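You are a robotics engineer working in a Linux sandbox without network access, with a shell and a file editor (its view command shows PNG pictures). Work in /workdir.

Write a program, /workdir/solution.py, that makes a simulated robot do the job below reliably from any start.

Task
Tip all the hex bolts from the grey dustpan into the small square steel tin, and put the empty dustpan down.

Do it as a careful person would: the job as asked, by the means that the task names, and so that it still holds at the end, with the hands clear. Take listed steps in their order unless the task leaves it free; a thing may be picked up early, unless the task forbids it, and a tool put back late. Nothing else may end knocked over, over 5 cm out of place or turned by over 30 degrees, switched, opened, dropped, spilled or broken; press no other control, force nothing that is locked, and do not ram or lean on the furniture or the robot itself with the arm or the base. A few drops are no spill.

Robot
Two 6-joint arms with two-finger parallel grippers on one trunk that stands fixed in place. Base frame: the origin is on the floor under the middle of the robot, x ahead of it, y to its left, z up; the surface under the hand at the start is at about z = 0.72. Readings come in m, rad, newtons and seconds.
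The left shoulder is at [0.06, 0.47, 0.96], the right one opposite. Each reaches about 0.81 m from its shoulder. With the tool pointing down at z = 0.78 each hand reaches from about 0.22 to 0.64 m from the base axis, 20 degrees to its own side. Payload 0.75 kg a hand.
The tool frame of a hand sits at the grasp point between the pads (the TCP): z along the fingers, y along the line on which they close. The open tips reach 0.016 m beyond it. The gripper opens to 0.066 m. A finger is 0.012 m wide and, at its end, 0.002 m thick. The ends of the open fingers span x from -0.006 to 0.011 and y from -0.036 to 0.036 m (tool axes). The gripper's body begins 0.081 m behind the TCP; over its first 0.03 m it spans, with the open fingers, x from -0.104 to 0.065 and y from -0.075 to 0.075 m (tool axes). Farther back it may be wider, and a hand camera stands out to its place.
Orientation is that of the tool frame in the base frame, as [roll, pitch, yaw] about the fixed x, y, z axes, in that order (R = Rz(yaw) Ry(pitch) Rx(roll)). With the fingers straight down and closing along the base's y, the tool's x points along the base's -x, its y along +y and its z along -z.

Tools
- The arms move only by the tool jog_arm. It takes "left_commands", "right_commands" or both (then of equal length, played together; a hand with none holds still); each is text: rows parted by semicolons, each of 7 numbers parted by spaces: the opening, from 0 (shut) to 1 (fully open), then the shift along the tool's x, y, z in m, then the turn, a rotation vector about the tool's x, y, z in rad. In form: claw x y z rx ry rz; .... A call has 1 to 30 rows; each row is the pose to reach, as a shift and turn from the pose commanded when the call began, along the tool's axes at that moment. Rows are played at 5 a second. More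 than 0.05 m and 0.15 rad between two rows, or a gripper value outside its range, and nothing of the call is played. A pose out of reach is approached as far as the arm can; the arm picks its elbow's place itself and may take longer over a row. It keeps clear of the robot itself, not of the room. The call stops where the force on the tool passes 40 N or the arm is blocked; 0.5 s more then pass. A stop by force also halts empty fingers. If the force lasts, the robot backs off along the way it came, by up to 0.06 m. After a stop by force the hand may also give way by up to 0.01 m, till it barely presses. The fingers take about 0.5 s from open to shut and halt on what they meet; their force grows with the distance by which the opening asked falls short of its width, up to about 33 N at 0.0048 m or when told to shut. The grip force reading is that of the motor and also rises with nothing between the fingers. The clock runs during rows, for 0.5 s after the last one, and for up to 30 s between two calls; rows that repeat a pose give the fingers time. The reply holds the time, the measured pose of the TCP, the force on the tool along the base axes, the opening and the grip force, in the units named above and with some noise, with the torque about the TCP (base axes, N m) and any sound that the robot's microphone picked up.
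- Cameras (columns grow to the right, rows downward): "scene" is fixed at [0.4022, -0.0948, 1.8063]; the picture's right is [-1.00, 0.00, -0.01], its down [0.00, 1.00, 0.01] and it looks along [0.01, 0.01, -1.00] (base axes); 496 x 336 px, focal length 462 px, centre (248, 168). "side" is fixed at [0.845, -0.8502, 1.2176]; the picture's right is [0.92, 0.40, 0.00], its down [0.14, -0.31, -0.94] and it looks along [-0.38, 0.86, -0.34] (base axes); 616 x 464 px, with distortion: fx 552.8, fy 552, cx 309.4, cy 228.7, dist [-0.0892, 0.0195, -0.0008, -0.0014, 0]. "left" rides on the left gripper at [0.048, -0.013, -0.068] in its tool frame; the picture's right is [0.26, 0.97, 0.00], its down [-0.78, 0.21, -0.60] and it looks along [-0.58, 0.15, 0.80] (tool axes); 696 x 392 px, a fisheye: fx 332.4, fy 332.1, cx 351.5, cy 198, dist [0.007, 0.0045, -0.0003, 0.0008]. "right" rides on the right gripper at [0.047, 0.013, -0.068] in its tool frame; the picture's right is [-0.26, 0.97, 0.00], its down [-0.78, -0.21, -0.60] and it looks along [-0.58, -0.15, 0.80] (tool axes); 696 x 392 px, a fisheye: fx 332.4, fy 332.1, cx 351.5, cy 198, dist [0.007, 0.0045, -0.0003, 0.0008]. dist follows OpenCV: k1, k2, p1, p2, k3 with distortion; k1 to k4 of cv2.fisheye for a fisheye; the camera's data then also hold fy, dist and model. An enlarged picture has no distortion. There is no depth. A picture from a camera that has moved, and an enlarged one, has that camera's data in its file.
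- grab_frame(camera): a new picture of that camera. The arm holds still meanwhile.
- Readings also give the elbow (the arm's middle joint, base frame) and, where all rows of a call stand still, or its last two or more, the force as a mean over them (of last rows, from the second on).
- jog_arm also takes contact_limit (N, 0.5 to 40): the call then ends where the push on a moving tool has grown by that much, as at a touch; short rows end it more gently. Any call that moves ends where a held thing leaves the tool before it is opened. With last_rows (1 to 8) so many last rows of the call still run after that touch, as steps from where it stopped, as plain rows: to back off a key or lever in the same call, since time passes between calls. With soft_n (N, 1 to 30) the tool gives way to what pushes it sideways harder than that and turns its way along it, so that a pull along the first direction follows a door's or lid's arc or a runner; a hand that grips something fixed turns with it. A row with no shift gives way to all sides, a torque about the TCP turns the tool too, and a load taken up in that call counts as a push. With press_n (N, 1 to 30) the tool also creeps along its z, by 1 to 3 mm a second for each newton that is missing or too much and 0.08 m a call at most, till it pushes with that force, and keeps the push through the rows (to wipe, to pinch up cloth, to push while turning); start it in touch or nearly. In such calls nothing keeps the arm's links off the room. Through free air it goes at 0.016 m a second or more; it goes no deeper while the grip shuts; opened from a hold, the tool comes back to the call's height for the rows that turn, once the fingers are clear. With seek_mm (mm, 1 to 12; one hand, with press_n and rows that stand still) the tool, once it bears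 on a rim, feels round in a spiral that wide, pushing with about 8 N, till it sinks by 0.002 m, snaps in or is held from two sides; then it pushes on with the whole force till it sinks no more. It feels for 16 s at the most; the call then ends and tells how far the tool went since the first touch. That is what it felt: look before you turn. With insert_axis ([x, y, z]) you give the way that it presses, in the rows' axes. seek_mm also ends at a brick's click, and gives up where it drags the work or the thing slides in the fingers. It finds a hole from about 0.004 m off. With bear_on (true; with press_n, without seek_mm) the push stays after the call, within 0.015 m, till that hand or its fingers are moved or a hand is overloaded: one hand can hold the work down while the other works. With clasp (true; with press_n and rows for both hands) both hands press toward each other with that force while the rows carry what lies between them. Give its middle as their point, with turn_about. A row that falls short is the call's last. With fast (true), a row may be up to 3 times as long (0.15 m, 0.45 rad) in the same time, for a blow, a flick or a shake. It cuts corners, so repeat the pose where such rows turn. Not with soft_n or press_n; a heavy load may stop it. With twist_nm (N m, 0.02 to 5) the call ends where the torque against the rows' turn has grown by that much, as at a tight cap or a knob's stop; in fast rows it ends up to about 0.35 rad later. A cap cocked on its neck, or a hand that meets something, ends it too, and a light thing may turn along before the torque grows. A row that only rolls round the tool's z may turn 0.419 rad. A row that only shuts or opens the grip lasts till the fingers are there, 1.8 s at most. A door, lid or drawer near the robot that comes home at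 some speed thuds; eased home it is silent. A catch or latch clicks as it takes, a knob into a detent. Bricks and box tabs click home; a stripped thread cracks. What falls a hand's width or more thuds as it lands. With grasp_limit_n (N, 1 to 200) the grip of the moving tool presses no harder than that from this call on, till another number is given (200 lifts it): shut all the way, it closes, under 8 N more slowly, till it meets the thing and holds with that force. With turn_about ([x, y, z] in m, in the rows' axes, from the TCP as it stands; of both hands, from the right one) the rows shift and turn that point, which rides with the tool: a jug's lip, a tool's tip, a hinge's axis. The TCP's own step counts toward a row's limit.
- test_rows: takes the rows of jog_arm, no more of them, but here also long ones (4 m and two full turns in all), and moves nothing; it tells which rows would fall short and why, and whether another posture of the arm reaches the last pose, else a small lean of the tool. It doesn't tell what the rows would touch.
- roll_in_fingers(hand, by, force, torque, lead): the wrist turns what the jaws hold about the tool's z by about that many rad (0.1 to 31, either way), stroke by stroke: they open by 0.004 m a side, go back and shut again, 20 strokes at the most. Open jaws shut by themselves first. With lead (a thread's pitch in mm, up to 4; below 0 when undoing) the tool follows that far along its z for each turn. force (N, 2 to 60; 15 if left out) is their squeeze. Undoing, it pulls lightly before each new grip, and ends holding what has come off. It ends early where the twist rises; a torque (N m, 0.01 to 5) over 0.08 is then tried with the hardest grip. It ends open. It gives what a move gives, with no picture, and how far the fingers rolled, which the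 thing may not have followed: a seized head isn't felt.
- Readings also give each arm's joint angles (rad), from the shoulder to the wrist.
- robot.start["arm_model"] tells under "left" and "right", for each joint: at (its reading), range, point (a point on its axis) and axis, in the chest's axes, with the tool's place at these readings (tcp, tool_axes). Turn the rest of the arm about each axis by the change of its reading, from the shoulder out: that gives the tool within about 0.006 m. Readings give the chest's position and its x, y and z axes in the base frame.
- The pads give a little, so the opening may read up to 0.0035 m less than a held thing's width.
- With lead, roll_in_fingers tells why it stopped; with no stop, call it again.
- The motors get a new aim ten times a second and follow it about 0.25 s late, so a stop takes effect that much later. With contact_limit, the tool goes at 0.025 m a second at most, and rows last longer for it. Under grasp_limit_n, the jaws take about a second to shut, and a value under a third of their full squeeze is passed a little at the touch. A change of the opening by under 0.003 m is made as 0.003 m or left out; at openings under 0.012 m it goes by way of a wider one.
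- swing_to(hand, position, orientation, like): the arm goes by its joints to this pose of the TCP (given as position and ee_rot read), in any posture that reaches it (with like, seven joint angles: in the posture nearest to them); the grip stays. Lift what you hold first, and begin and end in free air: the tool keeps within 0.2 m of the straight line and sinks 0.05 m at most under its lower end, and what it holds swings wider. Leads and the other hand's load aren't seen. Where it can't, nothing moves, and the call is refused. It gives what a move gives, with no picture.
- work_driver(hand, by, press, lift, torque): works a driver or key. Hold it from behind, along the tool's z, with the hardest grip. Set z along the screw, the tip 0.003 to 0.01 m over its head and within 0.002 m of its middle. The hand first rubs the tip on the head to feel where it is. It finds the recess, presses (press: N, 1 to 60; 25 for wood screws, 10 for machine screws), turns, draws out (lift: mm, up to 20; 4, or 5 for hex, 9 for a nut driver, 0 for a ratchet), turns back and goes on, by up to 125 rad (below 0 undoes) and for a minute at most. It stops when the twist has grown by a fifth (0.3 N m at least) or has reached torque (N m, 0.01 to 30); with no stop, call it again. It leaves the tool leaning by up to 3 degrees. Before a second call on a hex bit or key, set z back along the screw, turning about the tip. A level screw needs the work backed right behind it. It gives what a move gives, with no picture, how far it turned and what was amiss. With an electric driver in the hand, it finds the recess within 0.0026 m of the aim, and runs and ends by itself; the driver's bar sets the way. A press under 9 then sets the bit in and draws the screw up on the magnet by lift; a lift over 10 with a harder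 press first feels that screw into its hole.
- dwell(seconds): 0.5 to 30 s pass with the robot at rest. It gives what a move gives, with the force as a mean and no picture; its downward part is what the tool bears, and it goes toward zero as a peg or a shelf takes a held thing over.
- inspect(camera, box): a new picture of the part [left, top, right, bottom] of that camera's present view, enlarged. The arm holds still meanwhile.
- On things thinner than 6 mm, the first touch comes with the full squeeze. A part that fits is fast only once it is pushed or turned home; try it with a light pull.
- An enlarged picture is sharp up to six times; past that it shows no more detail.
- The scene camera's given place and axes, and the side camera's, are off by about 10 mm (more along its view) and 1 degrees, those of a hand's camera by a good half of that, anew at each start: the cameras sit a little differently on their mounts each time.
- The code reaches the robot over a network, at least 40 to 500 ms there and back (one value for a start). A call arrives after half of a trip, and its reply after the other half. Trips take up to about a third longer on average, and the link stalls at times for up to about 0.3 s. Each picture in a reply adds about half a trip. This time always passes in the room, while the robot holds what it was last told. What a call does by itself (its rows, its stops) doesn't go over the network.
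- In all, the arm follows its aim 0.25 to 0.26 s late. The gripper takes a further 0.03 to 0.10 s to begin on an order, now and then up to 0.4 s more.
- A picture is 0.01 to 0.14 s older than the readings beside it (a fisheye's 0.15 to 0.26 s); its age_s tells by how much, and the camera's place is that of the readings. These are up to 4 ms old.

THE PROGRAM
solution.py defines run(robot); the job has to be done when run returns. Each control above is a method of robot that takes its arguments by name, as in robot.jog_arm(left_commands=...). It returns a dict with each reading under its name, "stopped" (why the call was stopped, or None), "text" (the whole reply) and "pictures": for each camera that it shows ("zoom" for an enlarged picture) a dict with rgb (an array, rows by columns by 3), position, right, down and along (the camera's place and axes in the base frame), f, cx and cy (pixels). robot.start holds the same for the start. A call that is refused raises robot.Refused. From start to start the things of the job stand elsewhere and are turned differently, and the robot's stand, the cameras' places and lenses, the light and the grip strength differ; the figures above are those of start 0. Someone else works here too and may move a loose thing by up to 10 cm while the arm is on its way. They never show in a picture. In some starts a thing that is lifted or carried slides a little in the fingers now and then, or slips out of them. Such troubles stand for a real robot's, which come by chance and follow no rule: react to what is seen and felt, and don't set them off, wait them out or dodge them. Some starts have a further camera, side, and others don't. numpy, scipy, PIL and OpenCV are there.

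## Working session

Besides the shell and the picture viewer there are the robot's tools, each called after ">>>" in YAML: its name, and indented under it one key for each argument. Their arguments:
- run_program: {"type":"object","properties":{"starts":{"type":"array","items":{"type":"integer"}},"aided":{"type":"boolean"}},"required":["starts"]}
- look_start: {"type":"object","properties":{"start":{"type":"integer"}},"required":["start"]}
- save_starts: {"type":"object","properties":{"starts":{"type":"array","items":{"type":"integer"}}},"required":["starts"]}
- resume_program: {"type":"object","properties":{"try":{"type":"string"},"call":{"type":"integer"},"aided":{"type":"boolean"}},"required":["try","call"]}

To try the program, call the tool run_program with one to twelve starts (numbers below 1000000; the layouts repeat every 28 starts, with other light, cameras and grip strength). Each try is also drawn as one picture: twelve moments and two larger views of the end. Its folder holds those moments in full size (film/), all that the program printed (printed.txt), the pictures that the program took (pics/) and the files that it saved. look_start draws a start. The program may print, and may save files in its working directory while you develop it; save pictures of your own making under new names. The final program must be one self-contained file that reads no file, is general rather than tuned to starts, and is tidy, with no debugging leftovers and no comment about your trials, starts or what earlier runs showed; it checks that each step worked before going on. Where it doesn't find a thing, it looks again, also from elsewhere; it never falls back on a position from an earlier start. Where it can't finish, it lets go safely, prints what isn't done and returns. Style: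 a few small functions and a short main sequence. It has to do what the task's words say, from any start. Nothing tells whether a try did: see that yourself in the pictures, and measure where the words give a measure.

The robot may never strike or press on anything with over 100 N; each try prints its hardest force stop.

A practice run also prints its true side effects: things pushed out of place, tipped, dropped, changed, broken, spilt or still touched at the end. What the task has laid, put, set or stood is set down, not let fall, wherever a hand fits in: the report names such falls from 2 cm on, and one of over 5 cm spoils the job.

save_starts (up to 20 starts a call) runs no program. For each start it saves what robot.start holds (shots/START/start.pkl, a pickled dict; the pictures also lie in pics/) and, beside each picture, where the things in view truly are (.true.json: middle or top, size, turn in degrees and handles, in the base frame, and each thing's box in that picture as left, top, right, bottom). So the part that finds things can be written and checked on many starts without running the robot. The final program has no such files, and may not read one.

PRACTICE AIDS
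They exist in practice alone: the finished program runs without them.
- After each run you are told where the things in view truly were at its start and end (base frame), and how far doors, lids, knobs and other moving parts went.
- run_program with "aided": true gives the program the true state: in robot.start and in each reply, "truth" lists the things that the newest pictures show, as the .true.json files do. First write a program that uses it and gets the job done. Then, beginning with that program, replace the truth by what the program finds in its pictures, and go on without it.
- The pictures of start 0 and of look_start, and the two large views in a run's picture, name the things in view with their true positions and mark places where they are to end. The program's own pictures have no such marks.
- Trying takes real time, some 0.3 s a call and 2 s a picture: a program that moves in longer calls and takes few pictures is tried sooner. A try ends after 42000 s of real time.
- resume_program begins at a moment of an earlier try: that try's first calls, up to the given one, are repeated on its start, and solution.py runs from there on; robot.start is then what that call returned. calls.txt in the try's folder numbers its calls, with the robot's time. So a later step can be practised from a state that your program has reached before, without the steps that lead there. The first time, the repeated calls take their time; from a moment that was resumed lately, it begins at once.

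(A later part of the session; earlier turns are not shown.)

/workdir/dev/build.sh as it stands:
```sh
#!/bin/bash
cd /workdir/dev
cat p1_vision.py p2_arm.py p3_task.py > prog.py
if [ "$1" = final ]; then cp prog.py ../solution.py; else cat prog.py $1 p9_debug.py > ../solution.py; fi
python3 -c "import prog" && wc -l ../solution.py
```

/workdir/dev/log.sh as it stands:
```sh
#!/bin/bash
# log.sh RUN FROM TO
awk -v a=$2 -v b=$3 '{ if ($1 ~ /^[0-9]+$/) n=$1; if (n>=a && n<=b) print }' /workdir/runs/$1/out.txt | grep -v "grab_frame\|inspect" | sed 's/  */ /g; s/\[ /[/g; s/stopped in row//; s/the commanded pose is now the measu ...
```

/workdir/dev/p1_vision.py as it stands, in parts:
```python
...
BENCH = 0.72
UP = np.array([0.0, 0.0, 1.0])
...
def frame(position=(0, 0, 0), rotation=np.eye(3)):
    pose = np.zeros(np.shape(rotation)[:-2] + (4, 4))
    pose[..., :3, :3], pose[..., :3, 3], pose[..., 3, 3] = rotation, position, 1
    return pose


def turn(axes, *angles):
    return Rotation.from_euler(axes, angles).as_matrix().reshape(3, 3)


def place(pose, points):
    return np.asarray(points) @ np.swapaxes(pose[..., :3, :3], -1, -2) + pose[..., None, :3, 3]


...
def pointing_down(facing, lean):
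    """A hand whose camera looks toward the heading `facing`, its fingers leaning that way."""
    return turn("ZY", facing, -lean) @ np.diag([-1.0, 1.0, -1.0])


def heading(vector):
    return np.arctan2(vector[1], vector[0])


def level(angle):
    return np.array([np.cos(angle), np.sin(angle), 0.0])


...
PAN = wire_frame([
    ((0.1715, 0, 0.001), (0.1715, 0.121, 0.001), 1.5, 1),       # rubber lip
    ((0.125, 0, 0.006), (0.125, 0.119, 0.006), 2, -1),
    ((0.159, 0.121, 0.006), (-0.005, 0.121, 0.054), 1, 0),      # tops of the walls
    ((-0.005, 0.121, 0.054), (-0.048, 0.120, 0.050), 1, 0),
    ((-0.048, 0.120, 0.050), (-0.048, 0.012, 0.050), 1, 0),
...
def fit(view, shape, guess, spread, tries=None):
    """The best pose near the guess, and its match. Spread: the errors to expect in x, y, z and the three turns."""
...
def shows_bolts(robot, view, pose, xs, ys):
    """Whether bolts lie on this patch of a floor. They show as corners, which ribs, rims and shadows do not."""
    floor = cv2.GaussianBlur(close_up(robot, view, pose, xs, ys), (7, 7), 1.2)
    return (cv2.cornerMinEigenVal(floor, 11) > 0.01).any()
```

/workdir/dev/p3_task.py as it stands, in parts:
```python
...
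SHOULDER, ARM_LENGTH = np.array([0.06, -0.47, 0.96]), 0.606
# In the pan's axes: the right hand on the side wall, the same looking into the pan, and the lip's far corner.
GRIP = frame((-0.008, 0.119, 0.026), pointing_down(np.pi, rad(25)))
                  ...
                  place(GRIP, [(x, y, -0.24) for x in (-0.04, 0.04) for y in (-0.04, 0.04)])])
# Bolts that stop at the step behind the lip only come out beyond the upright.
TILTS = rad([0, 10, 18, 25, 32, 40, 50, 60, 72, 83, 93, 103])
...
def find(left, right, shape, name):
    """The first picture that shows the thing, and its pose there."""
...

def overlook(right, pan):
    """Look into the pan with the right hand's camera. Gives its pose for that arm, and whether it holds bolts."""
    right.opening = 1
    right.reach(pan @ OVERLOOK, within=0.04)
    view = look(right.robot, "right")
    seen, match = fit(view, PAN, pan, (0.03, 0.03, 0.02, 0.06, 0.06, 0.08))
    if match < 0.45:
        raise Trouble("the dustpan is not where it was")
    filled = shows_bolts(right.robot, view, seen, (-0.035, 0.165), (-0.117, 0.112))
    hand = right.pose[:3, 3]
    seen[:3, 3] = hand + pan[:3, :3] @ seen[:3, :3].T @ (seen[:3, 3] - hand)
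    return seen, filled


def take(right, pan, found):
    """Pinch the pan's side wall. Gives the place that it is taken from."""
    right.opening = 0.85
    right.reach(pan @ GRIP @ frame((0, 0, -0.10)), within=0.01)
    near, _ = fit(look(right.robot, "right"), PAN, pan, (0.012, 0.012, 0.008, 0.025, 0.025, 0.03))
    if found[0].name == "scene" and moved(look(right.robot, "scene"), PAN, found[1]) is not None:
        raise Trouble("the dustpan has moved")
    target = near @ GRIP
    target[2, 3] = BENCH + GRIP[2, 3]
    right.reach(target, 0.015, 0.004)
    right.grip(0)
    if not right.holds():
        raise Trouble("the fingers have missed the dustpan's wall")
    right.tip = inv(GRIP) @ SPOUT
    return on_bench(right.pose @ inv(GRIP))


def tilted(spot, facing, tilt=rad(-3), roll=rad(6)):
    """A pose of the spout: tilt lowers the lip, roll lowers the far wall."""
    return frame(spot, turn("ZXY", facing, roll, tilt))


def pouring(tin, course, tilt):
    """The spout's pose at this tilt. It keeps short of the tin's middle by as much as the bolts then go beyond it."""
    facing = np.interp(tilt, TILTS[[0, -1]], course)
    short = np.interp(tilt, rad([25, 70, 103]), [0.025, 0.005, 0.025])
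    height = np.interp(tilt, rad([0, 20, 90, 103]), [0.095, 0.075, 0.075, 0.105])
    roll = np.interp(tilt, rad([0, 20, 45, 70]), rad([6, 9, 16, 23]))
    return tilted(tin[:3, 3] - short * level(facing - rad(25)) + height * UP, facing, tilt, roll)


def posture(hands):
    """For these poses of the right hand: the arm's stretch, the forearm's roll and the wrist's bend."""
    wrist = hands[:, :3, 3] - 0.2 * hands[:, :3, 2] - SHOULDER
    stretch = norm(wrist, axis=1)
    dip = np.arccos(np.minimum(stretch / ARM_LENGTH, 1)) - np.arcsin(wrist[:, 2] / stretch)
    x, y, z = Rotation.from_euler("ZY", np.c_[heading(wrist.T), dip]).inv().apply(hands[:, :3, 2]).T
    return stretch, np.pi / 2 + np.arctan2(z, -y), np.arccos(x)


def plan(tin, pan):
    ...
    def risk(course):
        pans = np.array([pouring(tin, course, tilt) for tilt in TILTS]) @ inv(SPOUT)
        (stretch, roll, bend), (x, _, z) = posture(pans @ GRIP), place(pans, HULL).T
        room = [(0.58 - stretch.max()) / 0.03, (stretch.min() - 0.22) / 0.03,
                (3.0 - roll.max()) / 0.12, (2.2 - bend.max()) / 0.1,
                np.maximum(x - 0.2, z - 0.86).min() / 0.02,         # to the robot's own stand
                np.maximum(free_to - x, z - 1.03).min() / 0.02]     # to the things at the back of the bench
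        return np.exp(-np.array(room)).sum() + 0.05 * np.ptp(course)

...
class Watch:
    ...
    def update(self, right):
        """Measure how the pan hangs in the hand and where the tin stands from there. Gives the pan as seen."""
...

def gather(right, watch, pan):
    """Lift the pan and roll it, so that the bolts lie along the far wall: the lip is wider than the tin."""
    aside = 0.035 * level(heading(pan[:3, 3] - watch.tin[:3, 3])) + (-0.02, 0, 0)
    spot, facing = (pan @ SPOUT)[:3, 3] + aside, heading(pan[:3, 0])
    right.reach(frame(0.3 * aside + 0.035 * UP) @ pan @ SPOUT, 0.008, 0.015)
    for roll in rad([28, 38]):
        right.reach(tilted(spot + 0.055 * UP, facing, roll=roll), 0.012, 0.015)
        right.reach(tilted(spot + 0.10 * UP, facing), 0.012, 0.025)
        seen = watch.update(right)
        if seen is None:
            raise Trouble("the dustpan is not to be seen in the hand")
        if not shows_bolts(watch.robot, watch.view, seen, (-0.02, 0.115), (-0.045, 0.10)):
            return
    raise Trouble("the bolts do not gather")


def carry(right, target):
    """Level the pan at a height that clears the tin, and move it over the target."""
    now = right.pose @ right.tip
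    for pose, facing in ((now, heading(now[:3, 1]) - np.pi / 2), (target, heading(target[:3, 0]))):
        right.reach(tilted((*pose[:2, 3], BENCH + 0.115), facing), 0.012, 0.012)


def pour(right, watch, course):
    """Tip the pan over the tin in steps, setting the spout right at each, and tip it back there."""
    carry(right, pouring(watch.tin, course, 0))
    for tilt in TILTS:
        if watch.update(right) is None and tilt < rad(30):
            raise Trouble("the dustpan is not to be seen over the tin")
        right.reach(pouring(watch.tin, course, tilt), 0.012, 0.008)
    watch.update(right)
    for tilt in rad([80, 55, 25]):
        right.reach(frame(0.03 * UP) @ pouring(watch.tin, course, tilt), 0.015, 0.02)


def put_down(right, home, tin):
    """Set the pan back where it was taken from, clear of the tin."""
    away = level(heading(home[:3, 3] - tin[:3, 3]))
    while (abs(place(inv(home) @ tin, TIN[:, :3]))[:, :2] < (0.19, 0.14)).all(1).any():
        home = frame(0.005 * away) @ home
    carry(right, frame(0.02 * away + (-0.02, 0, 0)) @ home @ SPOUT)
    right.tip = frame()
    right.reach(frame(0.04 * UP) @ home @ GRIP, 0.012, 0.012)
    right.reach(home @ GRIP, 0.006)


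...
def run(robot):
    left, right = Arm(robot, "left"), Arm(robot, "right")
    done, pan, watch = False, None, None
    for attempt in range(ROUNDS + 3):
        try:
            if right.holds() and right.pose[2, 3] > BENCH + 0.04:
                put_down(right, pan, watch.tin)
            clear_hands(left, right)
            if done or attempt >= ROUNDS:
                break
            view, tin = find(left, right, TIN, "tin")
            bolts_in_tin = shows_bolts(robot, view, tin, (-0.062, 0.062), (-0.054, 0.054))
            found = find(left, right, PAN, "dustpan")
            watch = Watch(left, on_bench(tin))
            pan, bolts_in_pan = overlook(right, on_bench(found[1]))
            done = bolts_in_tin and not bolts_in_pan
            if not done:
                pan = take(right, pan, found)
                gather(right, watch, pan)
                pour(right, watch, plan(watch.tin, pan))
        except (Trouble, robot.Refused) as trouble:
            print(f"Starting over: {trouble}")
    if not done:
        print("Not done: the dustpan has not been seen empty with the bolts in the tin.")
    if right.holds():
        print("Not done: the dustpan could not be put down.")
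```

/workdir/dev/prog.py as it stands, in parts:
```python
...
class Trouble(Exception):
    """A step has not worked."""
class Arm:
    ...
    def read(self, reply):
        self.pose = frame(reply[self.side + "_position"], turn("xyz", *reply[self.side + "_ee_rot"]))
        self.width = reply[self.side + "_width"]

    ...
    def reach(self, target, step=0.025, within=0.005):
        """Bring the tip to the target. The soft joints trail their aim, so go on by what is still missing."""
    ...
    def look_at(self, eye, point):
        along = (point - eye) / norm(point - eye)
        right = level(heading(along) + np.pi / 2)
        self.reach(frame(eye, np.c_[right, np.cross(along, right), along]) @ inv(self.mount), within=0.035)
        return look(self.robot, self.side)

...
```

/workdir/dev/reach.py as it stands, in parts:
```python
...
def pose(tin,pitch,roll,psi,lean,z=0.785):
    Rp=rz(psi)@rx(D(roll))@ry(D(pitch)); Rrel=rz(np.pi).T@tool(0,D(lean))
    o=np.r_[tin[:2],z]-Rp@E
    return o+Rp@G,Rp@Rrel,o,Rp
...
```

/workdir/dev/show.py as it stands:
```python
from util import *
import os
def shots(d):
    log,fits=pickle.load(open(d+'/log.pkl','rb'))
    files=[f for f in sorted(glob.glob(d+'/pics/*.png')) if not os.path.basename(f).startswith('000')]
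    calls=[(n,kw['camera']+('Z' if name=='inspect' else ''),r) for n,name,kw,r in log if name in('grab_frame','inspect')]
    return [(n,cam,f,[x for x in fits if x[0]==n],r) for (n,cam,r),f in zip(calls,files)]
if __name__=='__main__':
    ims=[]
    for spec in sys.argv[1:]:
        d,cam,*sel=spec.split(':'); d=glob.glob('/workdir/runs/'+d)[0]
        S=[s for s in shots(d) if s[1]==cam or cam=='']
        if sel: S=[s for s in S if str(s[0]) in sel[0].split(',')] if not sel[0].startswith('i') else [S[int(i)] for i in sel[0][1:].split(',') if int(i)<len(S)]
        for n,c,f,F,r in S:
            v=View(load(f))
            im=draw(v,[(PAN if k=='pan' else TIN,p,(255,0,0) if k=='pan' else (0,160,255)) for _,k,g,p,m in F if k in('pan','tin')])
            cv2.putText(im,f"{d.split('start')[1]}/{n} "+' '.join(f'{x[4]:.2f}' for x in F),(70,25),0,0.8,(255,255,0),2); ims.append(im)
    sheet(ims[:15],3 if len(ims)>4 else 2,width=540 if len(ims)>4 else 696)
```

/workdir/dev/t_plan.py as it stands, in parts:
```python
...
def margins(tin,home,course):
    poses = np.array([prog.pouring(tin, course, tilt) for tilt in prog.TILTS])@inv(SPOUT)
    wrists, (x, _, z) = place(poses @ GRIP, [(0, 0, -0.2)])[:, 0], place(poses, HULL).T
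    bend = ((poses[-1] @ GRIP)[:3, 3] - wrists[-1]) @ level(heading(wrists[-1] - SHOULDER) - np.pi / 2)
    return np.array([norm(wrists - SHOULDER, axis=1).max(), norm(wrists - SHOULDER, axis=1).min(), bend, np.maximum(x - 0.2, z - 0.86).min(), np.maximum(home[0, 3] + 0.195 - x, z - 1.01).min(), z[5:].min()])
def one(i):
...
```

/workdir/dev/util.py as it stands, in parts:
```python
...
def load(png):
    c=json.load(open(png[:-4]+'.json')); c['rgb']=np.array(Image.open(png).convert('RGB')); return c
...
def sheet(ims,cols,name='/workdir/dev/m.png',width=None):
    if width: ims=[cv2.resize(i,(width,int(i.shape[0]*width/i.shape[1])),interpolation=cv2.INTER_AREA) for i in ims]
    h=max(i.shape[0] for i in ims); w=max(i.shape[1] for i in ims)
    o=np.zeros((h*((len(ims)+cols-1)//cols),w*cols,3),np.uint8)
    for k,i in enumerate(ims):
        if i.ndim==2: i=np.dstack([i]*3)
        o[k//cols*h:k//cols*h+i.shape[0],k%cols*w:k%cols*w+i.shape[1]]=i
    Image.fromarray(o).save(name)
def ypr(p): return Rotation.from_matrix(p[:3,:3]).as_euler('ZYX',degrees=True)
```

```bash
cd /workdir/dev; OMP_NUM_THREADS=1 python3 summ.py 013; cat > strays.py <<'E'
from util import *
for pat in sys.argv[1:]:
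  for d in sorted(glob.glob('/workdir/runs/'+pat+'*'),key=lambda d:(d.split('_')[0],int(d.split('start')[1]))):
    try: log,fits=pickle.load(open(d+'/log.pkl','rb'))
    except Exception as e: continue
    T={}; out=[]; prev=None; pt=0; gone=[False]*3
    for n,name,kw,r in log:
        C={}
        for t in r.get('truth') or []: C.setdefault(t['name'],[]).append(t)
        T.update(C)
        if len(C.get('hex bolt',[]))==3 and 'drip tray' in T and 'dustpan' in T:
            tin=T['drip tray'][0]; P=frame((*tin['centre'][:2],.72),turn('z',rad(tin['yaw']))); W=np.array([b['centre'] for b in C['hex bolt']]); B=place(inv(P),W)
            t=T['dustpan'][0]['tilt']; pc=np.array(T['dustpan'][0]['centre'])
            for i in range(3):
                if not gone[i] and W[i,2]<0.75 and T['dustpan'][0]['foot_top_z'][0]>0.745:
                    gone[i]=True; ok=abs(B[i,0])<.078 and abs(B[i,1])<.068
                    out.append(f"{n}:{pt}-{t}{'' if ok else ' OUT'+str((1000*(W[i]-P[:3,3])).astype(int))}")
            pt=t
    print(d.split('/')[-1],out)
E
OMP_NUM_THREADS=1 python3 strays.py 013
```

```text
     013_start28 n147 in3/3 tilt0 tinmoves[] minpan0.62 spots[0.03,0.28,0.03,0.02,0.2,0.03,0.3,0.1,0.29,0.07] [133:take Starting over: the fingers have missed t]
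     013_start32 n394 in3/3 tilt0 tinmoves[] minpan0.37 spots[0.01,0.35,0.02,0.01,0.33,0.03,0.26,0.36,0.03,0.26,0.36,0.04,0.26,0.35,0.03,0.26,0.35,0.03] [394:clear_hands Not done: the dustpan has not been seen ]
     013_start40 n397 in2/3 tilt0 tinmoves[] minpan0.57 spots[0.08,0.32,0.03,0.07,0.25,0.03,0.2,0.31,0.03,0.2,0.3,0.03,0.2,0.3,0.04,0.2,0.31,0.03] [397:clear_hands Not done: the dustpan has not been seen ]
     013_start42 n340 in3/3 tilt0 tinmoves[] minpan0.61 spots[0.01,0.33,0.04,0.01,0.31,0.03,0.19,0.33,0.2,0.33,0.04,0.2,0.33,0.04,0.19,0.32,0.03] [134:take Starting over: the dustpan has moved] [340:clear_hands Not done: the dustpan has not been seen ]
     013_start47 n300 in3/3 tilt0 tinmoves[] minpan0.35 spots[0.01,0.3,0.03,0.24,0.3,0.03,0.24,0.3,0.04,0.24,0.29,0.24,0.29,0.03,0.24,0.29,0.03] [204:take Starting over: the dustpan has moved] [227:pour SLIP] [300:clear_hands Not done: the dustpan has not been seen ]
     013_start50 n405 in0/3 tilt0 tinmoves[] minpan0.27 spots[0.02,0.34,0.04,0.02,0.34,0.03,0.02,0.34,0.03,0.02,0.34,0.03,0.01,0.35,0.03,0.02,0.36,0.03] [405:clear_hands Not done: the dustpan has not been seen ]
     013_start53 n338 in2/3 tilt0 tinmoves[] minpan0.54 spots[0.01,0.32,0.04,0.02,0.31,0.04,0.21,0.33,0.19,0.3,0.06,0.2,0.29,0.04,0.21,0.29,0.04] [132:take Starting over: the dustpan has moved] [338:clear_hands Not done: the dustpan has not been seen ]
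     013_start54 n347 in1/3 tilt0 tinmoves[] minpan0.30 spots[0.01,0.35,0.03,0.01,0.34,0.03,0.21,0.35,0.03,0.2,0.34,0.21,0.34,0.03,0.21,0.35,0.03] [208:take Starting over: the dustpan has moved] [347:clear_hands Not done: the dustpan has not been seen ]
013_start28 ['105:83-93', '105:83-93', '106:93-92']
013_start32 ['100:69-82', '105:90-101', '105:90-101']
013_start40 ['104:74-83', '108:93-101 OUT[-33 174   5]', '108:93-101']
013_start42 ['102:59-59', '102:59-59', '102:59-59']
013_start47 ['34:20-22', '35:22-24', '100:51-51']
013_start50 ['109:94-94 OUT[-125   66  -33]', '109:94-94 OUT[-122   52   19]', '110:94-103 OUT[-84  59   6]']
013_start53 ['104:72-82', '107:92-92 OUT[ 19 120  18]', '107:92-92']
013_start54 ['108:92-102 OUT[-537   73 -605]', '108:92-102 OUT[-586  361 -371]', '108:92-102']
```

```bash
cd /workdir/dev; python3 -c "import mujoco" ; python3 - <<'E'
import pickle
log,fits=pickle.load(open('/workdir/runs/012_start25/log.pkl','rb'))
for n,name,kw,r in log:
    if n in(22,23,40):
        for t in r.get('truth') or []:
            if t['name'] in('hex bolt','dustpan'): print(n,t)
E
cat > lie.py <<'E'
from util import *
def lies(d):
    log,fits=pickle.load(open(d+'/log.pkl','rb')); R={n:r for n,_,_,r in log}; fix=None; out=[]
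    for n,k,g,p,m in fits:
        C={}
        for t in R[n].get('truth') or []: C.setdefault(t['name'],[]).append(t)
        cam=[kw.get('camera') for nn,_,kw,_ in log if nn==n][0]
        if cam!='left': continue
        if k=='tin' and 'drip tray' in C:
            dy=(C['drip tray'][0]['yaw']-ypr(p)[0]+90)%180-90
            fix=turn('z',rad(ypr(p)[0]+dy))@p[:3,:3].T
        if k=='pan' and m>0.33 and 'dustpan' in C and 'hex bolt' in C:
            Rm=fix@p[:3,:3]; c=np.array(C['dustpan'][0]['centre']); o=[]
            for b in C['hex bolt']:
                q=Rm.T@(np.array(b['centre'])-c)+[0,0,.032]
                h=level(rad(b['yaw'])); zc=-(h@Rm[:,2])/Rm[2,2]; a=Rm.T@(h+[0,0,zc])
                o.append((int(1000*q[0]),int(1000*q[1]),int(np.degrees(np.arctan2(a[1],a[0])))) if abs(q[2]-.01)<0.016 and b['centre'][2]>.76 else None)
            out.append((n,C['dustpan'][0]['tilt'],o))
    return out
if __name__=='__main__':
  for pat in sys.argv[1:]:
    for d in sorted(glob.glob('/workdir/runs/'+pat+'*')):
        try: L=lies(d)
        except Exception as e: continue
        a=[l for l in L if l[1]<20]; b=[l for l in L if 48<l[1]<66]
        if not b: continue
        a=[l for l in a if l[0]<b[0][0]]
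        print(d.split('/')[-1],a[-1][2],'->',b[0][2])
E
OMP_NUM_THREADS=1 python3 lie.py 010 011 012 013 | sed 's/, /,/g; s/None/-/g'
```

```text
22 {'name': 'dustpan', 'centre': [0.464, -0.228, 0.876], 'size': [0.343, 0.245, 0.064], 'yaw': 145.0, 'tilt': 6, 'foot_top_z': [0.829, 0.922], 'handles': [[0.562, -0.295, 0.892]]}
22 {'name': 'hex bolt', 'centre': [0.513, -0.142, 0.843], 'size': [0.041, 0.015, 0.013], 'yaw': 135.0, 'tilt': 7, 'foot_top_z': [0.835, 0.851]}
22 {'name': 'hex bolt', 'centre': [0.518, -0.131, 0.842], 'size': [0.041, 0.015, 0.013], 'yaw': 143.0, 'tilt': 24, 'foot_top_z': [0.833, 0.852]}
22 {'name': 'hex bolt', 'centre': [0.467, -0.095, 0.843], 'size': [0.041, 0.015, 0.013], 'yaw': 140.0, 'tilt': 7, 'foot_top_z': [0.835, 0.85]}
23 {'name': 'dustpan', 'centre': [0.466, -0.223, 0.878], 'size': [0.343, 0.245, 0.064], 'yaw': 144.0, 'tilt': 5, 'foot_top_z': [0.832, 0.925], 'handles': [[0.563, -0.292, 0.892]]}
23 {'name': 'hex bolt', 'centre': [0.515, -0.137, 0.849], 'size': [0.041, 0.015, 0.013], 'yaw': 135.0, 'tilt': 5, 'foot_top_z': [0.841, 0.857]}
23 {'name': 'hex bolt', 'centre': [0.52, -0.125, 0.849], 'size': [0.041, 0.015, 0.013], 'yaw': 142.0, 'tilt': 26, 'foot_top_z': [0.839, 0.859]}
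23 {'name': 'hex bolt', 'centre': [0.471, -0.09, 0.851], 'size': [0.041, 0.015, 0.013], 'yaw': 139.0, 'tilt': 5, 'foot_top_z': [0.843, 0.859]}
40 {'name': 'dustpan', 'centre': [0.416, -0.121, 0.983], 'size': [0.343, 0.245, 0.064], 'yaw': 169.0, 'tilt': 54, 'foot_top_z': [0.799, 1.167], 'handles': [[0.485, -0.126, 1.081]]}
40 {'name': 'hex bolt', 'centre': [0.442, -0.034, 0.887], 'size': [0.041, 0.015, 0.013], 'yaw': 162.0, 'tilt': 53, 'foot_top_z': [0.865, 0.908]}
40 {'name': 'hex bolt', 'centre': [0.469, -0.039, 0.917], 'size': [0.041, 0.015, 0.013], 'yaw': 167.0, 'tilt': 50, 'foot_top_z': [0.896, 0.937]}
40 {'name': 'hex bolt', 'centre': [0.416, -0.029, 0.857], 'size': [0.041, 0.015, 0.013], 'yaw': 162.0, 'tilt': 53, 'foot_top_z': [0.836, 0.878]}
010_start0 [(-18,-100,2),(3,-113,0),(50,-113,-4)] -> [-,-,-]
010_start22 [(-18,-97,9),(-8,-106,23),(28,-113,-3)] -> [-,-,-]
010_start26 [(-17,-102,18),(8,-105,24),(45,-111,-2)] -> [(61,-100,34),(81,-99,46),(105,-113,-5)]
010_start4 [(-21,-105,21),(8,-105,29),(39,-113,-4)] -> [(68,-95,44),(80,-99,54),(101,-116,-5)]
011_start1 [(12,-90,12),(25,-97,24),(46,-112,-4)] -> [-,-,-]
011_start10 [(-19,-100,-10),(-14,-113,0),(38,-113,-3)] -> [-,-,-]
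011_start11 [(12,-98,19),(30,-103,27),(61,-112,-4)] -> [-,-,-]
011_start12 [(-18,-106,23),(11,-102,33),(42,-111,-3)] -> [(68,-97,43),(84,-97,50),(108,-109,-3)]
011_start13 [(25,-86,0),(32,-97,12),(51,-112,-4)] -> [-,-,-]
011_start14 [(27,-93,7),(20,-106,22),(60,-113,-3)] -> [-,(81,-97,43),(104,-111,-4)]
011_start2 [(-20,-100,11),(-1,-107,21),(37,-113,-4)] -> [-,-,-]
011_start3 [(29,-86,14),(30,-98,24),(53,-111,1)] -> [-,-,-]
011_start5 [(-20,-99,3),(-6,-112,0),(34,-113,-4)] -> [-,(104,-112,-2),-]
011_start7 [(-20,-100,2),(-10,-114,0),(30,-112,-3)] -> [(103,-107,16),-,-]
011_start8 [(-22,-104,21),(6,-104,25),(39,-113,-5)] -> [-,-,-]
011_start9 [(5,-105,21),(40,-112,0),(88,-110,-3)] -> [-,-,-]
012_start11 [(1,-113,-5),(43,-114,-2),(86,-114,-5)] -> [(102,-114,-5),-,-]
012_start15 [(-5,-98,14),(8,-105,27),(43,-112,-2)] -> [-,-,-]
012_start16 [(23,-86,-5),(27,-97,7),(45,-113,-4)] -> [-,-,-]
012_start17 [(12,-95,14),(21,-103,27),(53,-111,-3)] -> [-,-,-]
012_start18 [(40,-87,-20),(37,-98,-6),(57,-113,-4)] -> [-,-,-]
012_start19 [(23,-101,-11),(25,-113,0),(82,-111,-3)] -> [-,(64,-113,-1),(104,-114,-5)]
012_start20 [(-20,-113,-2),(23,-101,45),(42,-100,49)] -> [-,-,-]
012_start21 [(14,-95,14),(20,-103,27),(52,-113,-4)] -> [-,-,-]
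012_start23 [(27,-86,-4),(25,-97,9),(50,-112,-3)] -> [-,-,-]
012_start24 [(28,-92,16),(29,-103,30),(61,-111,-2)] -> [-,-,-]
012_start25 [(10,-101,-8),(13,-113,0),(74,-111,-3)] -> [(65,-112,-6),(25,-113,-3),(105,-113,-6)]
012_start27 [(16,-96,11),(23,-104,26),(57,-113,-4)] -> [-,-,-]
013_start28 [(42,-101,38),(68,-111,0),(108,-110,-3)] -> [(40,-102,33),(65,-112,-1),(105,-113,-6)]
013_start32 [(63,-113,-5),(104,-93,8),(104,-112,-5)] -> [(63,-112,-5),(104,-92,7),(104,-112,-5)]
013_start40 [(64,-112,-5),(90,-92,31),(104,-113,-5)] -> [(68,-109,-5),(109,-97,-13),(109,-109,-5)]
013_start42 [(105,-80,11),(78,-101,35),(106,-112,-3)] -> [(104,-83,8),(76,-104,32),(104,-115,-6)]
013_start47 [-,-,(104,-112,-4)] -> [-,-,-]
013_start50 [(26,-113,-3),(66,-112,-3),(107,-111,-3)] -> [(26,-112,-5),(66,-112,-5),(107,-111,-5)]
013_start53 [(66,-113,-4),(107,-92,11),(106,-112,-4)] -> [(64,-113,-6),(105,-93,8),(105,-114,-6)]
013_start54 [(68,-112,-3),(27,-111,1),(108,-110,-1)] -> [(65,-113,-5),(25,-112,-1),(106,-112,-4)]
```

```bash
cd /workdir/dev; cat > patches.py <<'E'
from util import *
ims=[]
for spec in sys.argv[1:]:
    d,sel=spec.split(':'); d=glob.glob('/workdir/runs/'+d)[0]
    log,fits=pickle.load(open(d+'/log.pkl','rb'))
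    P=[f for f in fits if f[1]=='spots' and f[2][3]=='right']
    for i in sel.split(','):
        if int(i)>=len(P): continue
        r=P[int(i)][2][2]; e=np.sqrt(np.maximum(cv2.cornerMinEigenVal(cv2.GaussianBlur(r,(7,7),1.2),11),0))
        im=np.dstack([np.nan_to_num(np.clip((np.exp(r)-15),0,255)).astype(np.uint8)]*3); im[e>0.1,0]=np.clip(im[e>0.1,0].astype(int)+70,0,255)
        im=cv2.resize(im,None,fx=1.15,fy=1.15); cv2.putText(im,f"{d.split('start')[1]}/{i} {P[int(i)][4]}",(5,60),0,0.5,(255,255,0),1); ims.append(im)
sheet(ims,6)
E
python3 patches.py 013_start28:0,1,2 013_start32:1,2 013_start40:1,2 013_start42:1,2 013_start47:1,2 013_start50:1,2 013_start53:1,2 013_start54:0,1,2; cp m.png m2.png;  python3 show.py 013_start32:right:i2 013_start50:right:i2 013_start28:right:i4 013_start47:right:i2
```

```text
(no output)
```

View /workdir/dev/m2.png

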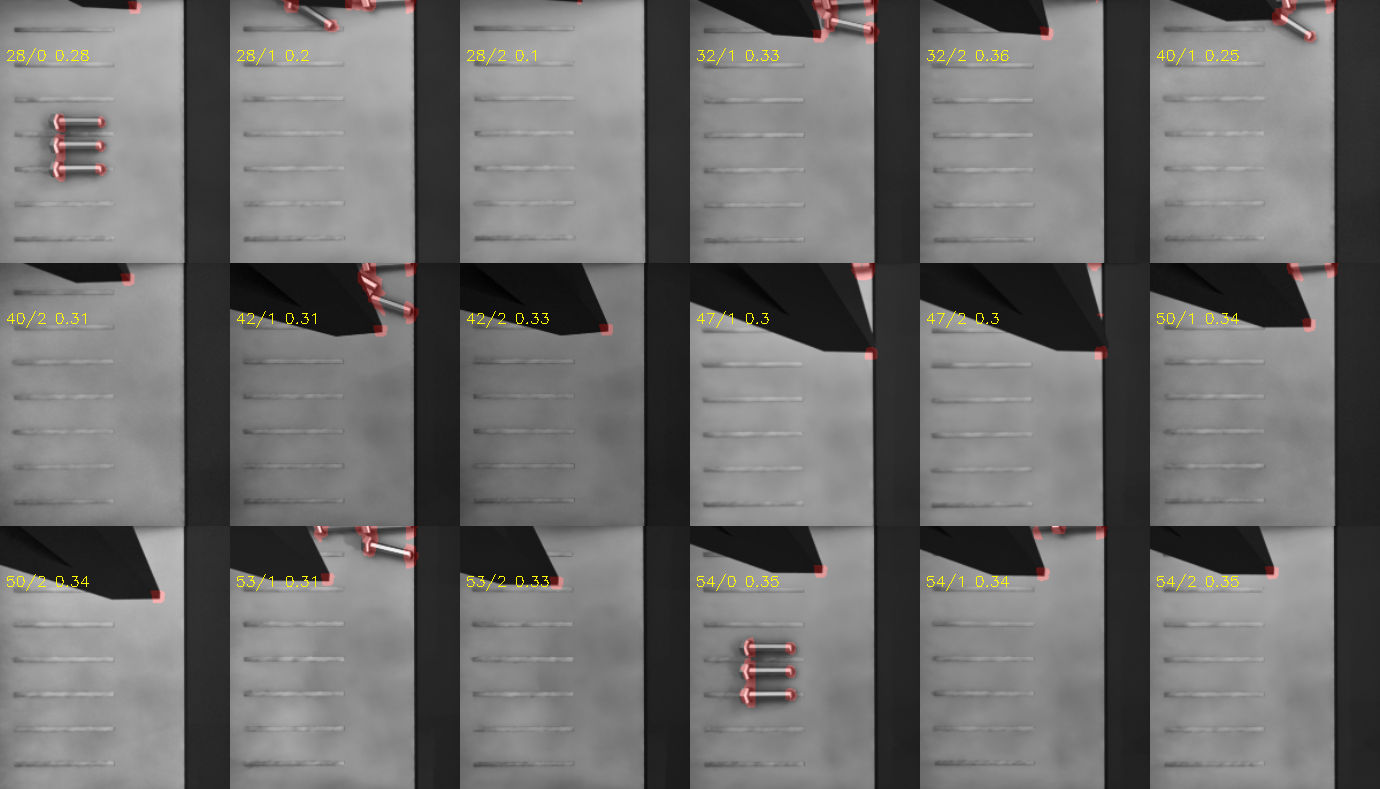

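View /workdir/dev/m.png

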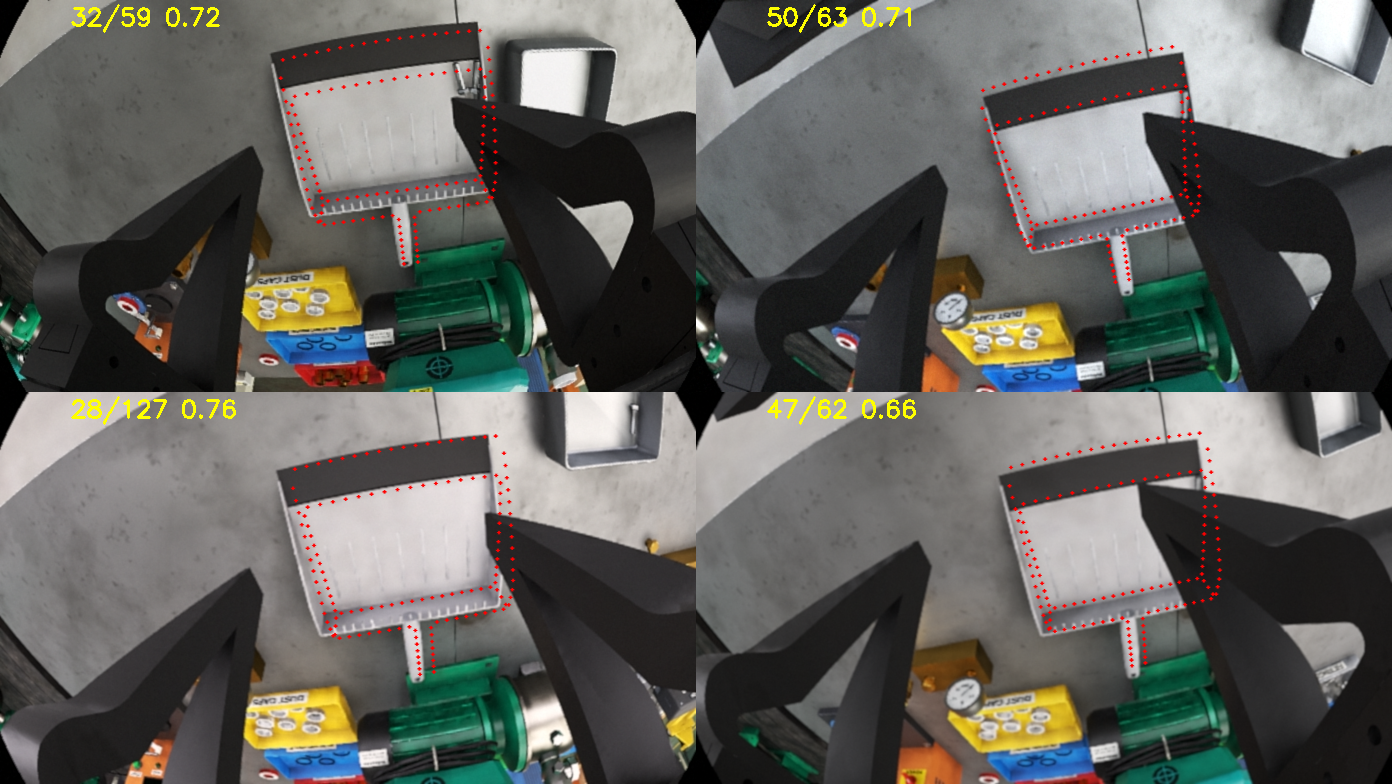

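```bash
cd /workdir/dev; python3 - <<'E'
import pickle,glob,numpy as np
for d in sorted(glob.glob('/workdir/runs/013*')):
    log,fits=pickle.load(open(d+'/log.pkl','rb')); prev=None; held=False
    for i,(n,name,kw,r) in enumerate(log):
        P=[t for t in r.get('truth') or [] if t['name']=='dustpan']
        if 'right_width' in r: w=r['right_width']; pos=r['right_position']
        if P:
            c=np.array(P[0]['centre'])
            if prev is not None and np.linalg.norm(c-prev[0])>0.012 and w>0.02 and prev[1]>0.02:
                print(d[-7:],n,name,kw.get('camera'),'t',prev[3],r.get('time'),prev[0],'->',c,P[0]['yaw'],'hand',prev[2],pos)
            prev=(c,w,pos,r.get('time'))
    M=[(f[0],f[2][0],round(float(f[2][1]),2),round(float(f[2][2]),3),round(float(f[4]),2)) for f in fits if f[1]=='moved']
    print('  pan',[m[2:] for m in M if m[1]]); T=np.array([m[2:] for m in M if not m[1]]); print('  tin min here',T[:,0].min(),'max gain',(T[:,2]-T[:,0]).max().round(2),'max shift',T[:,1].max())
E
./log.sh 013_start28 124 147 110
```

```text
start28 132 jog_arm None t None 228.6 [ 0.604 -0.239  0.752] -> [ 0.53  -0.267  0.752] 177.0 hand [0.5738, -0.3483, 0.845] [0.604, -0.355, 0.7473]
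  pan [(0.67, 0.001, 0.67), (0.67, 0.001, 0.67), (0.65, 0.002, 0.66)]
  tin min here 0.46 max gain 0.05 max shift 0.003
  pan [(0.62, 0.001, 0.62), (0.61, 0.001, 0.61), (0.62, 0.001, 0.62), (0.62, 0.0, 0.62), (0.62, 0.001, 0.62), (0.63, 0.0, 0.64)]
  tin min here 0.4 max gain 0.15 max shift 0.006
  pan [(0.6, 0.0, 0.61), (0.6, 0.001, 0.6), (0.61, 0.001, 0.61), (0.58, 0.001, 0.58), (0.59, 0.001, 0.59), (0.6, 0.001, 0.6)]
  tin min here 0.47 max gain 0.09 max shift 0.007
start42 132 jog_arm None t None 257.7 [ 0.552 -0.299  0.752] -> [ 0.592 -0.351  0.752] 180.0 hand [0.3332, -0.3086, 1.0235] [0.5288, -0.4158, 0.8198]
  pan [(0.57, 0.0, 0.57), (0.6, 0.0, 0.6), (-0.11, 0.063, 0.51), (0.6, 0.0, 0.6), (0.59, 0.001, 0.59), (0.6, 0.001, 0.6)]
  tin min here 0.49 max gain 0.03 max shift 0.005
start47 202 jog_arm None t None 339.6 [ 0.55  -0.264  0.752] -> [ 0.478 -0.207  0.752] 175.0 hand [0.3169, -0.31, 1.0226] [0.5046, -0.3837, 0.8333]
  pan [(0.64, 0.0, 0.64), (0.63, 0.001, 0.63), (0.63, 0.001, 0.63), (-0.08, 0.092, 0.67), (0.59, 0.001, 0.59), (0.62, 0.0, 0.62)]
  tin min here 0.45 max gain 0.05 max shift 0.005
  pan [(0.68, 0.001, 0.68), (0.69, 0.001, 0.69), (0.69, 0.0, 0.69), (0.69, 0.001, 0.69), (0.68, 0.0, 0.68), (0.68, 0.001, 0.68)]
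  tin min here 0.54 max gain 0.04 max shift 0.004
start53 130 jog_arm None t None 258.6 [ 0.506 -0.308  0.752] -> [ 0.449 -0.273  0.752] 178.0 hand [0.2985, -0.3274, 1.0224] [0.477, -0.4289, 0.8403]
start53 131 grab_frame right t 258.6 None [ 0.449 -0.273  0.752] -> [ 0.428 -0.259  0.752] 178.0 hand [0.477, -0.4289, 0.8403] [0.477, -0.4289, 0.8403]
  pan [(0.74, 0.0, 0.74), (0.74, 0.001, 0.74), (-0.05, 0.092, 0.72), (0.71, 0.001, 0.71), (0.7, 0.0, 0.7), (0.72, 0.001, 0.72)]
  tin min here 0.47 max gain 0.03 max shift 0.003
start54 206 jog_arm None t None 360.4 [ 0.545 -0.247  0.752] -> [ 0.584 -0.288  0.752] 178.0 hand [0.3414, -0.265, 1.0195] [0.5242, -0.3597, 0.8337]
  pan [(0.64, 0.0, 0.64), (0.61, 0.0, 0.61), (0.63, 0.002, 0.63), (-0.12, 0.056, 0.63), (0.65, 0.0, 0.65), (0.63, 0.001, 0.63)]
  tin min here 0.38 max gain 0.19 max shift 0.006
124 217.6 __init__ l [238 252 1122] w66.1 | pan[604 -239 752] y179.0 t0 f0.72 b[-34 -34 10][22 64 9][-49 9 10]
 fit tin 0.70 at[391 32 738] ypr[-91 -1 2] d[-17 -1 18][-1 -2 -3]
126 220.9 overlook r [394 -261 1020] w66.1 | pan[604 -239 752] y179.0 t0 f0.72 b[-34 -34 10][22 64 9][-49 9 10
 fit pan 0.76 at[608 -255 721] ypr[175 -1 1] d[-2 -11 1][-1 1 -3]
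 spots 0.1
129 224.8 take r [574 -348 845] w56.0 | pan[604 -239 752] y179.0 t0 f0.72 b[-34 -34 10][22 64 9][-49 9 10]
 fit pan 0.19 at[605 -235 726] ypr[175 1 0] d[-7 3 2][1 -2 0]
132 228.6 take r [604 -355 747] w56.0 | pan[530 -267 752] y177.0 t0 f0.72 b[-34 -34 10][22 64 9][-49 9 10]
133 230.4 take r [604 -355 746] w0.0 | pan[530 -267 752] y177.0 t0 f0.72 b[-34 -34 10][22 64 9][-49 9 10]
Starting over: the fingers have missed the dustpan's wall
134 232.0 clear_hands r [605 -355 746] w46.4 | pan[530 -267 752] y177.0 t0 f0.72 b[-34 -34 10][22 64 9][-49 9 
135 234.0 clear_hands r [600 -357 823] w46.4 | pan[528 -267 752] y177.0 t0 f0.72 b[-34 -34 10][22 64 9][-49 9 
136 237.8 clear_hands l [331 455 1078] w66.1 | pan[528 -267 752] y177.0 t0 f0.72 b[-34 -34 10][22 64 9][-49 9 
137 241.7 clear_hands r [336 -458 1094] w46.4 | pan[528 -267 752] y177.0 t0 f0.72 b[-34 -34 10][22 64 9][-49 9
 fit tin 0.74 at[410 33 711] ypr[91 0 0] d[-2 0 -8][0 0 0]
 spots 0.29
 fit pan 0.71 at[535 -270 713] ypr[177 1 0] d[-1 0 -1][0 -1 0]
141 248.8 __init__ l [237 253 1121] w66.1 | pan[528 -267 752] y177.0 t0 f0.72 b[-34 -34 10][22 64 9][-49 9 10]
 fit tin 0.70 at[390 34 741] ypr[88 0 -2] d[-21 1 21][0 -2 -3]
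143 251.7 overlook r [322 -283 1018] w66.1 | pan[528 -267 752] y177.0 t0 f0.72 b[-34 -34 10][22 64 9][-49 9 10
 fit pan 0.75 at[532 -282 720] ypr[174 -1 1] d[-4 -11 0][-1 1 -3]
 spots 0.07
146 256.6 clear_hands l [330 456 1078] w66.1 | pan[528 -267 752] y177.0 t0 f0.72 b[-34 -34 10][22 64 9][-49 9 
147 258.9 clear_hands r [332 -456 1073] w66.1 | pan[528 -267 752] y177.0 t0 f0.72 b[-34 -34 10][22 64 9][-49 9
```

```bash
cd /workdir/dev; python3 - <<'E'
s=open('p3_task.py').read()
def sub(a,b,new):
    global s
    i=s.index(a); j=s.index(b,i); s=s[:i]+new+s[j:]
sub("# In the pan's axes","HULL =",'''# In the pan's axes: the right hand on the side wall, and the lip's far corner, where the bolts come out.
GRIP = frame((-0.008, 0.119, 0.026), pointing_down(np.pi, rad(25)))
SPOUT = frame((0.160, -0.105, 0))
''')
sub("# Bolts that stop","ROUNDS",'''STEEPEST = rad(58)
''')
sub("def overlook","def take",'''def overlook(right, pan):
    """Look into the pan with the right hand's camera. Gives its pose for that arm, and if bolts line its far wall."""
    right.opening = 1
    eye, middle = place(pan, [(0.27, -0.02, 0.35), (0.06, -0.06, 0)])
    view = right.look_at(np.maximum(eye, (0.24, -1, 0)), middle)
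    seen, match = fit(view, PAN, pan, (0.03, 0.03, 0.02, 0.06, 0.06, 0.08))
    if match < 0.45:
        raise Trouble("the dustpan is not where it was")
    lined = shows_bolts(right.robot, view, seen, (-0.04, 0.165), (-0.118, -0.03))
    hand = right.pose[:3, 3]
    return frame(hand + pan[:3, :3] @ seen[:3, :3].T @ (seen[:3, 3] - hand), seen[:3, :3]), lined


''')
sub("def pouring","def posture",'''def pouring(tin, course, tilt):
    """The spout's pose at this tilt. It keeps short of the tin's middle, since the bolts fly on."""
    facing, height, roll = (np.interp(tilt, (0, STEEPEST), ends) for ends in (course, (0.09, 0.075), rad([6, 19])))
    return tilted(tin[:3, 3] - 0.033 * level(facing) + height * UP, facing, tilt, roll)


''')
s=s.replace("for tilt in TILTS]) @ inv(SPOUT)","for tilt in np.linspace(0, STEEPEST, 5)]) @ inv(SPOUT)")
sub("def gather","def carry",'''def gather(right, watch, pan):
    """Lift the pan and roll it till the bolts lie along the far wall, for the lip is wider than the tin."""
    aside = 0.035 * level(heading(pan[:3, 3] - watch.tin[:3, 3])) + (-0.02, 0, 0)
    spot, facing = (pan @ SPOUT)[:3, 3] + aside, heading(pan[:3, 0])
    right.reach(frame(0.3 * aside + 0.035 * UP) @ pan @ SPOUT, 0.008, 0.015)
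    for roll in rad([28, 38]):
        right.reach(tilted(spot + 0.055 * UP, facing, roll=roll), 0.012, 0.015)
        right.reach(tilted(spot + 0.10 * UP, facing), 0.012, 0.025)
        seen = watch.update(right)
        if seen is None:
            raise Trouble("the dustpan is not to be seen in the hand")
        if not shows_bolts(watch.robot, watch.view, seen, (-0.02, 0.115), (-0.045, 0.10)):
            return
    raise Trouble("the bolts do not gather")


def run_up(right):
    """Slide the bolts to the back wall: they need some speed to get over the step behind the lip."""
    now = right.pose @ right.tip
    spot = (min(now[0, 3], 0.38), now[1, 3], BENCH + 0.18)
    right.reach(tilted(spot, heading(now[:3, 0]), rad(-30)), 0.015, 0.015)


''')
sub("def pour(","def put_down",'''def pour(right, watch, course):
    """Set the spout over the tin, tip the pan in one sweep, and tip it back there."""
    carry(right, pouring(watch.tin, course, 0))
    for tilt in rad([3, 8]):
        if watch.update(right) is None:
            raise Trouble("the dustpan is not to be seen over the tin")
        right.reach(pouring(watch.tin, course, tilt), 0.012, 0.006)
    watch.update(right)
    right.reach(pouring(watch.tin, course, STEEPEST), 0.026, 0.015)
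    watch.update(right)
    right.reach(frame(0.025 * UP) @ pouring(watch.tin, course, rad(12)), 0.015, 0.02)


''')
s=s.replace('''            found = find(left, right, PAN, "dustpan")
''','''            found = find(left, right, PAN, "dustpan")
            bolts_in_pan = shows_bolts(robot, *found, (-0.022, 0.165), (-0.10, 0.10))
''').replace("pan, bolts_in_pan = overlook","pan, bolts_at_wall = overlook").replace("done = bolts_in_tin and not bolts_in_pan","done = bolts_in_tin and not (bolts_in_pan or bolts_at_wall)")
s=s.replace('''                gather(right, watch, pan)
''','''                gather(right, watch, pan)
                run_up(right)
''')
open('p3_task.py','w').write(s)
t=open('t_plan.py').read()
t=t.replace("prog.TILTS","np.linspace(0,STEEPEST,6)").replace("z[5:].min()","z[5:].min()")
open('t_plan.py','w').write(t)
E
./build.sh; OMP_NUM_THREADS=1 python3 t_plan.py | cut -c1-110
```

```text
542 ../solution.py
 0 0.60 [0.4  0.04] [150. 155.] [458 445 198 107 125 896] el 1.6 1.7 q4 -1.4 q5 1.0 1.6 q6 [1.5 1.8] [1.4 1.6]
 1 0.55 [ 0.51 -0.04] [120. 135.] [487 416 194 116  67 896] el 1.5 1.8 q4 -1.4 q5 1.1 1.7 q6 [1.9 1.7] [1.4 1.
 2 0.60 [0.56 0.02] [120. 145.] [549 487 198 158  58 896] el 1.1 1.5 q4 -1.5 q5 1.3 1.6 q6 [1.8 1.5] [1.5 1.5]
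 3 0.60 [0.46 0.11] [140. 165.] [548 509 193 131  91 896] el 1.1 1.3 q4 -1.5 q5 1.2 1.4 q6 [1.6 1.6] [1.5 1.3]
 4 0.50 [ 0.44 -0.09] [130. 130.] [415 353 183  86  78 896] el 1.8 2.1 q4 -1.2 q5 0.9 1.8 q6 [1.7 1.9] [1.2 1.
 5 0.60 [ 0.39 -0.02] [155. 155.] [421 404 198 113 115 896] el 1.8 1.9 q4 -1.5 q5 0.9 1.5 q6 [1.3 1.9] [1.5 1.
 6 0.50 [0.5  0.06] [110. 140.] [553 463 193  65  27 896] el 1.0 1.6 q4 -1.4 q5 1.4 1.8 q6 [2.2 1.6] [1.4 1.8]
 7 0.55 [0.37 0.08] [150. 160.] [478 452 198  80 102 896] el 1.5 1.7 q4 -1.5 q5 1.1 1.5 q6 [1.6 1.7] [1.5 1.5]
 8 0.55 [ 0.46 -0.03] [130. 140.] [455 399 194 103 102 896] el 1.6 1.9 q4 -1.4 q5 1.0 1.7 q6 [1.8 1.8] [1.4 1.
 9 0.50 [0.33 0.06] [155. 160.] [448 424 197  50  78 896] el 1.7 1.8 q4 -1.4 q5 1.0 1.6 q6 [1.5 1.8] [1.4 1.6]
10 0.50 [0.37 0.07] [145. 155.] [474 428 196  54  82 896] el 1.5 1.8 q4 -1.4 q5 1.1 1.6 q6 [1.7 1.8] [1.4 1.6]
11 0.55 [ 0.48 -0.07] [130. 135.] [440 391 192 117  93 896] el 1.7 1.9 q4 -1.3 q5 1.0 1.7 q6 [1.7 1.9] [1.3 1.
12 0.60 [0.4  0.04] [155. 155.] [456 453 198 119 109 896] el 1.6 1.6 q4 -1.4 q5 1.0 1.6 q6 [1.4 1.8] [1.4 1.6]
13 0.50 [0.42 0.02] [135. 145.] [472 410 193  75  78 896] el 1.5 1.8 q4 -1.4 q5 1.1 1.7 q6 [1.8 1.8] [1.4 1.7]
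14 0.55 [ 0.41 -0.06] [145. 145.] [389 376 195  94  95 896] el 1.9 2.0 q4 -1.4 q5 0.8 1.6 q6 [1.5 1.9] [1.4 1.
15 0.55 [0.39 0.02] [145. 150.] [446 410 195  77 112 896] el 1.7 1.8 q4 -1.4 q5 1.0 1.7 q6 [1.6 1.8] [1.4 1.7]
16 0.60 [ 0.58 -0.01] [110. 135.] [550 471 196 141  58 896] el 1.1 1.6 q4 -1.4 q5 1.3 1.7 q6 [2.  1.6] [1.4 1.
17 0.60 [0.43 0.07] [145. 155.] [498 471 198 119 117 896] el 1.4 1.6 q4 -1.5 q5 1.1 1.5 q6 [1.5 1.7] [1.5 1.5]
18 0.60 [0.39 0.13] [155. 165.] [529 515 197 116 112 896] el 1.2 1.3 q4 -1.5 q5 1.2 1.4 q6 [1.4 1.6] [1.5 1.4]
19 0.55 [0.32 0.08] [165. 165.] [465 452 198  85  93 896] el 1.6 1.7 q4 -1.5 q5 1.0 1.5 q6 [1.3 1.8] [1.5 1.5]
20 0.50 [0.32 0.09] [160. 165.] [464 453 198  60  67 896] el 1.6 1.6 q4 -1.5 q5 1.0 1.5 q6 [1.5 1.8] [1.5 1.5]
21 0.55 [0.36 0.15] [155. 170.] [535 511 197  81  96 896] el 1.2 1.3 q4 -1.5 q5 1.2 1.4 q6 [1.5 1.6] [1.5 1.4]
22 0.50 [0.3 0.1] [165. 165.] [470 465 198  60  68 896] el 1.6 1.6 q4 -1.4 q5 1.0 1.6 q6 [1.4 1.8] [1.4 1.6]
23 0.60 [ 0.46 -0.01] [140. 145.] [461 433 197 128 119 896] el 1.6 1.7 q4 -1.4 q5 1.0 1.6 q6 [1.5 1.8] [1.4 1.
24 0.60 [ 0.41 -0.06] [150. 150.] [398 383 198 114 118 896] el 1.9 2.0 q4 -1.5 q5 0.8 1.5 q6 [1.3 1.9] [1.5 1.
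25 0.50 [ 0.38 -0.03] [140. 145.] [406 361 192  56  92 896] el 1.9 2.1 q4 -1.3 q5 0.9 1.7 q6 [1.7 1.9] [1.3 1.
26 0.55 [0.46 0.12] [125. 165.] [556 490 194  83  71 896] el 1.0 1.5 q4 -1.5 q5 1.3 1.6 q6 [2.  1.5] [1.5 1.3]
27 0.55 [0.51 0.03] [120. 140.] [530 456 195 117  60 896] el 1.2 1.6 q4 -1.4 q5 1.2 1.7 q6 [1.9 1.6] [1.4 1.7]
```

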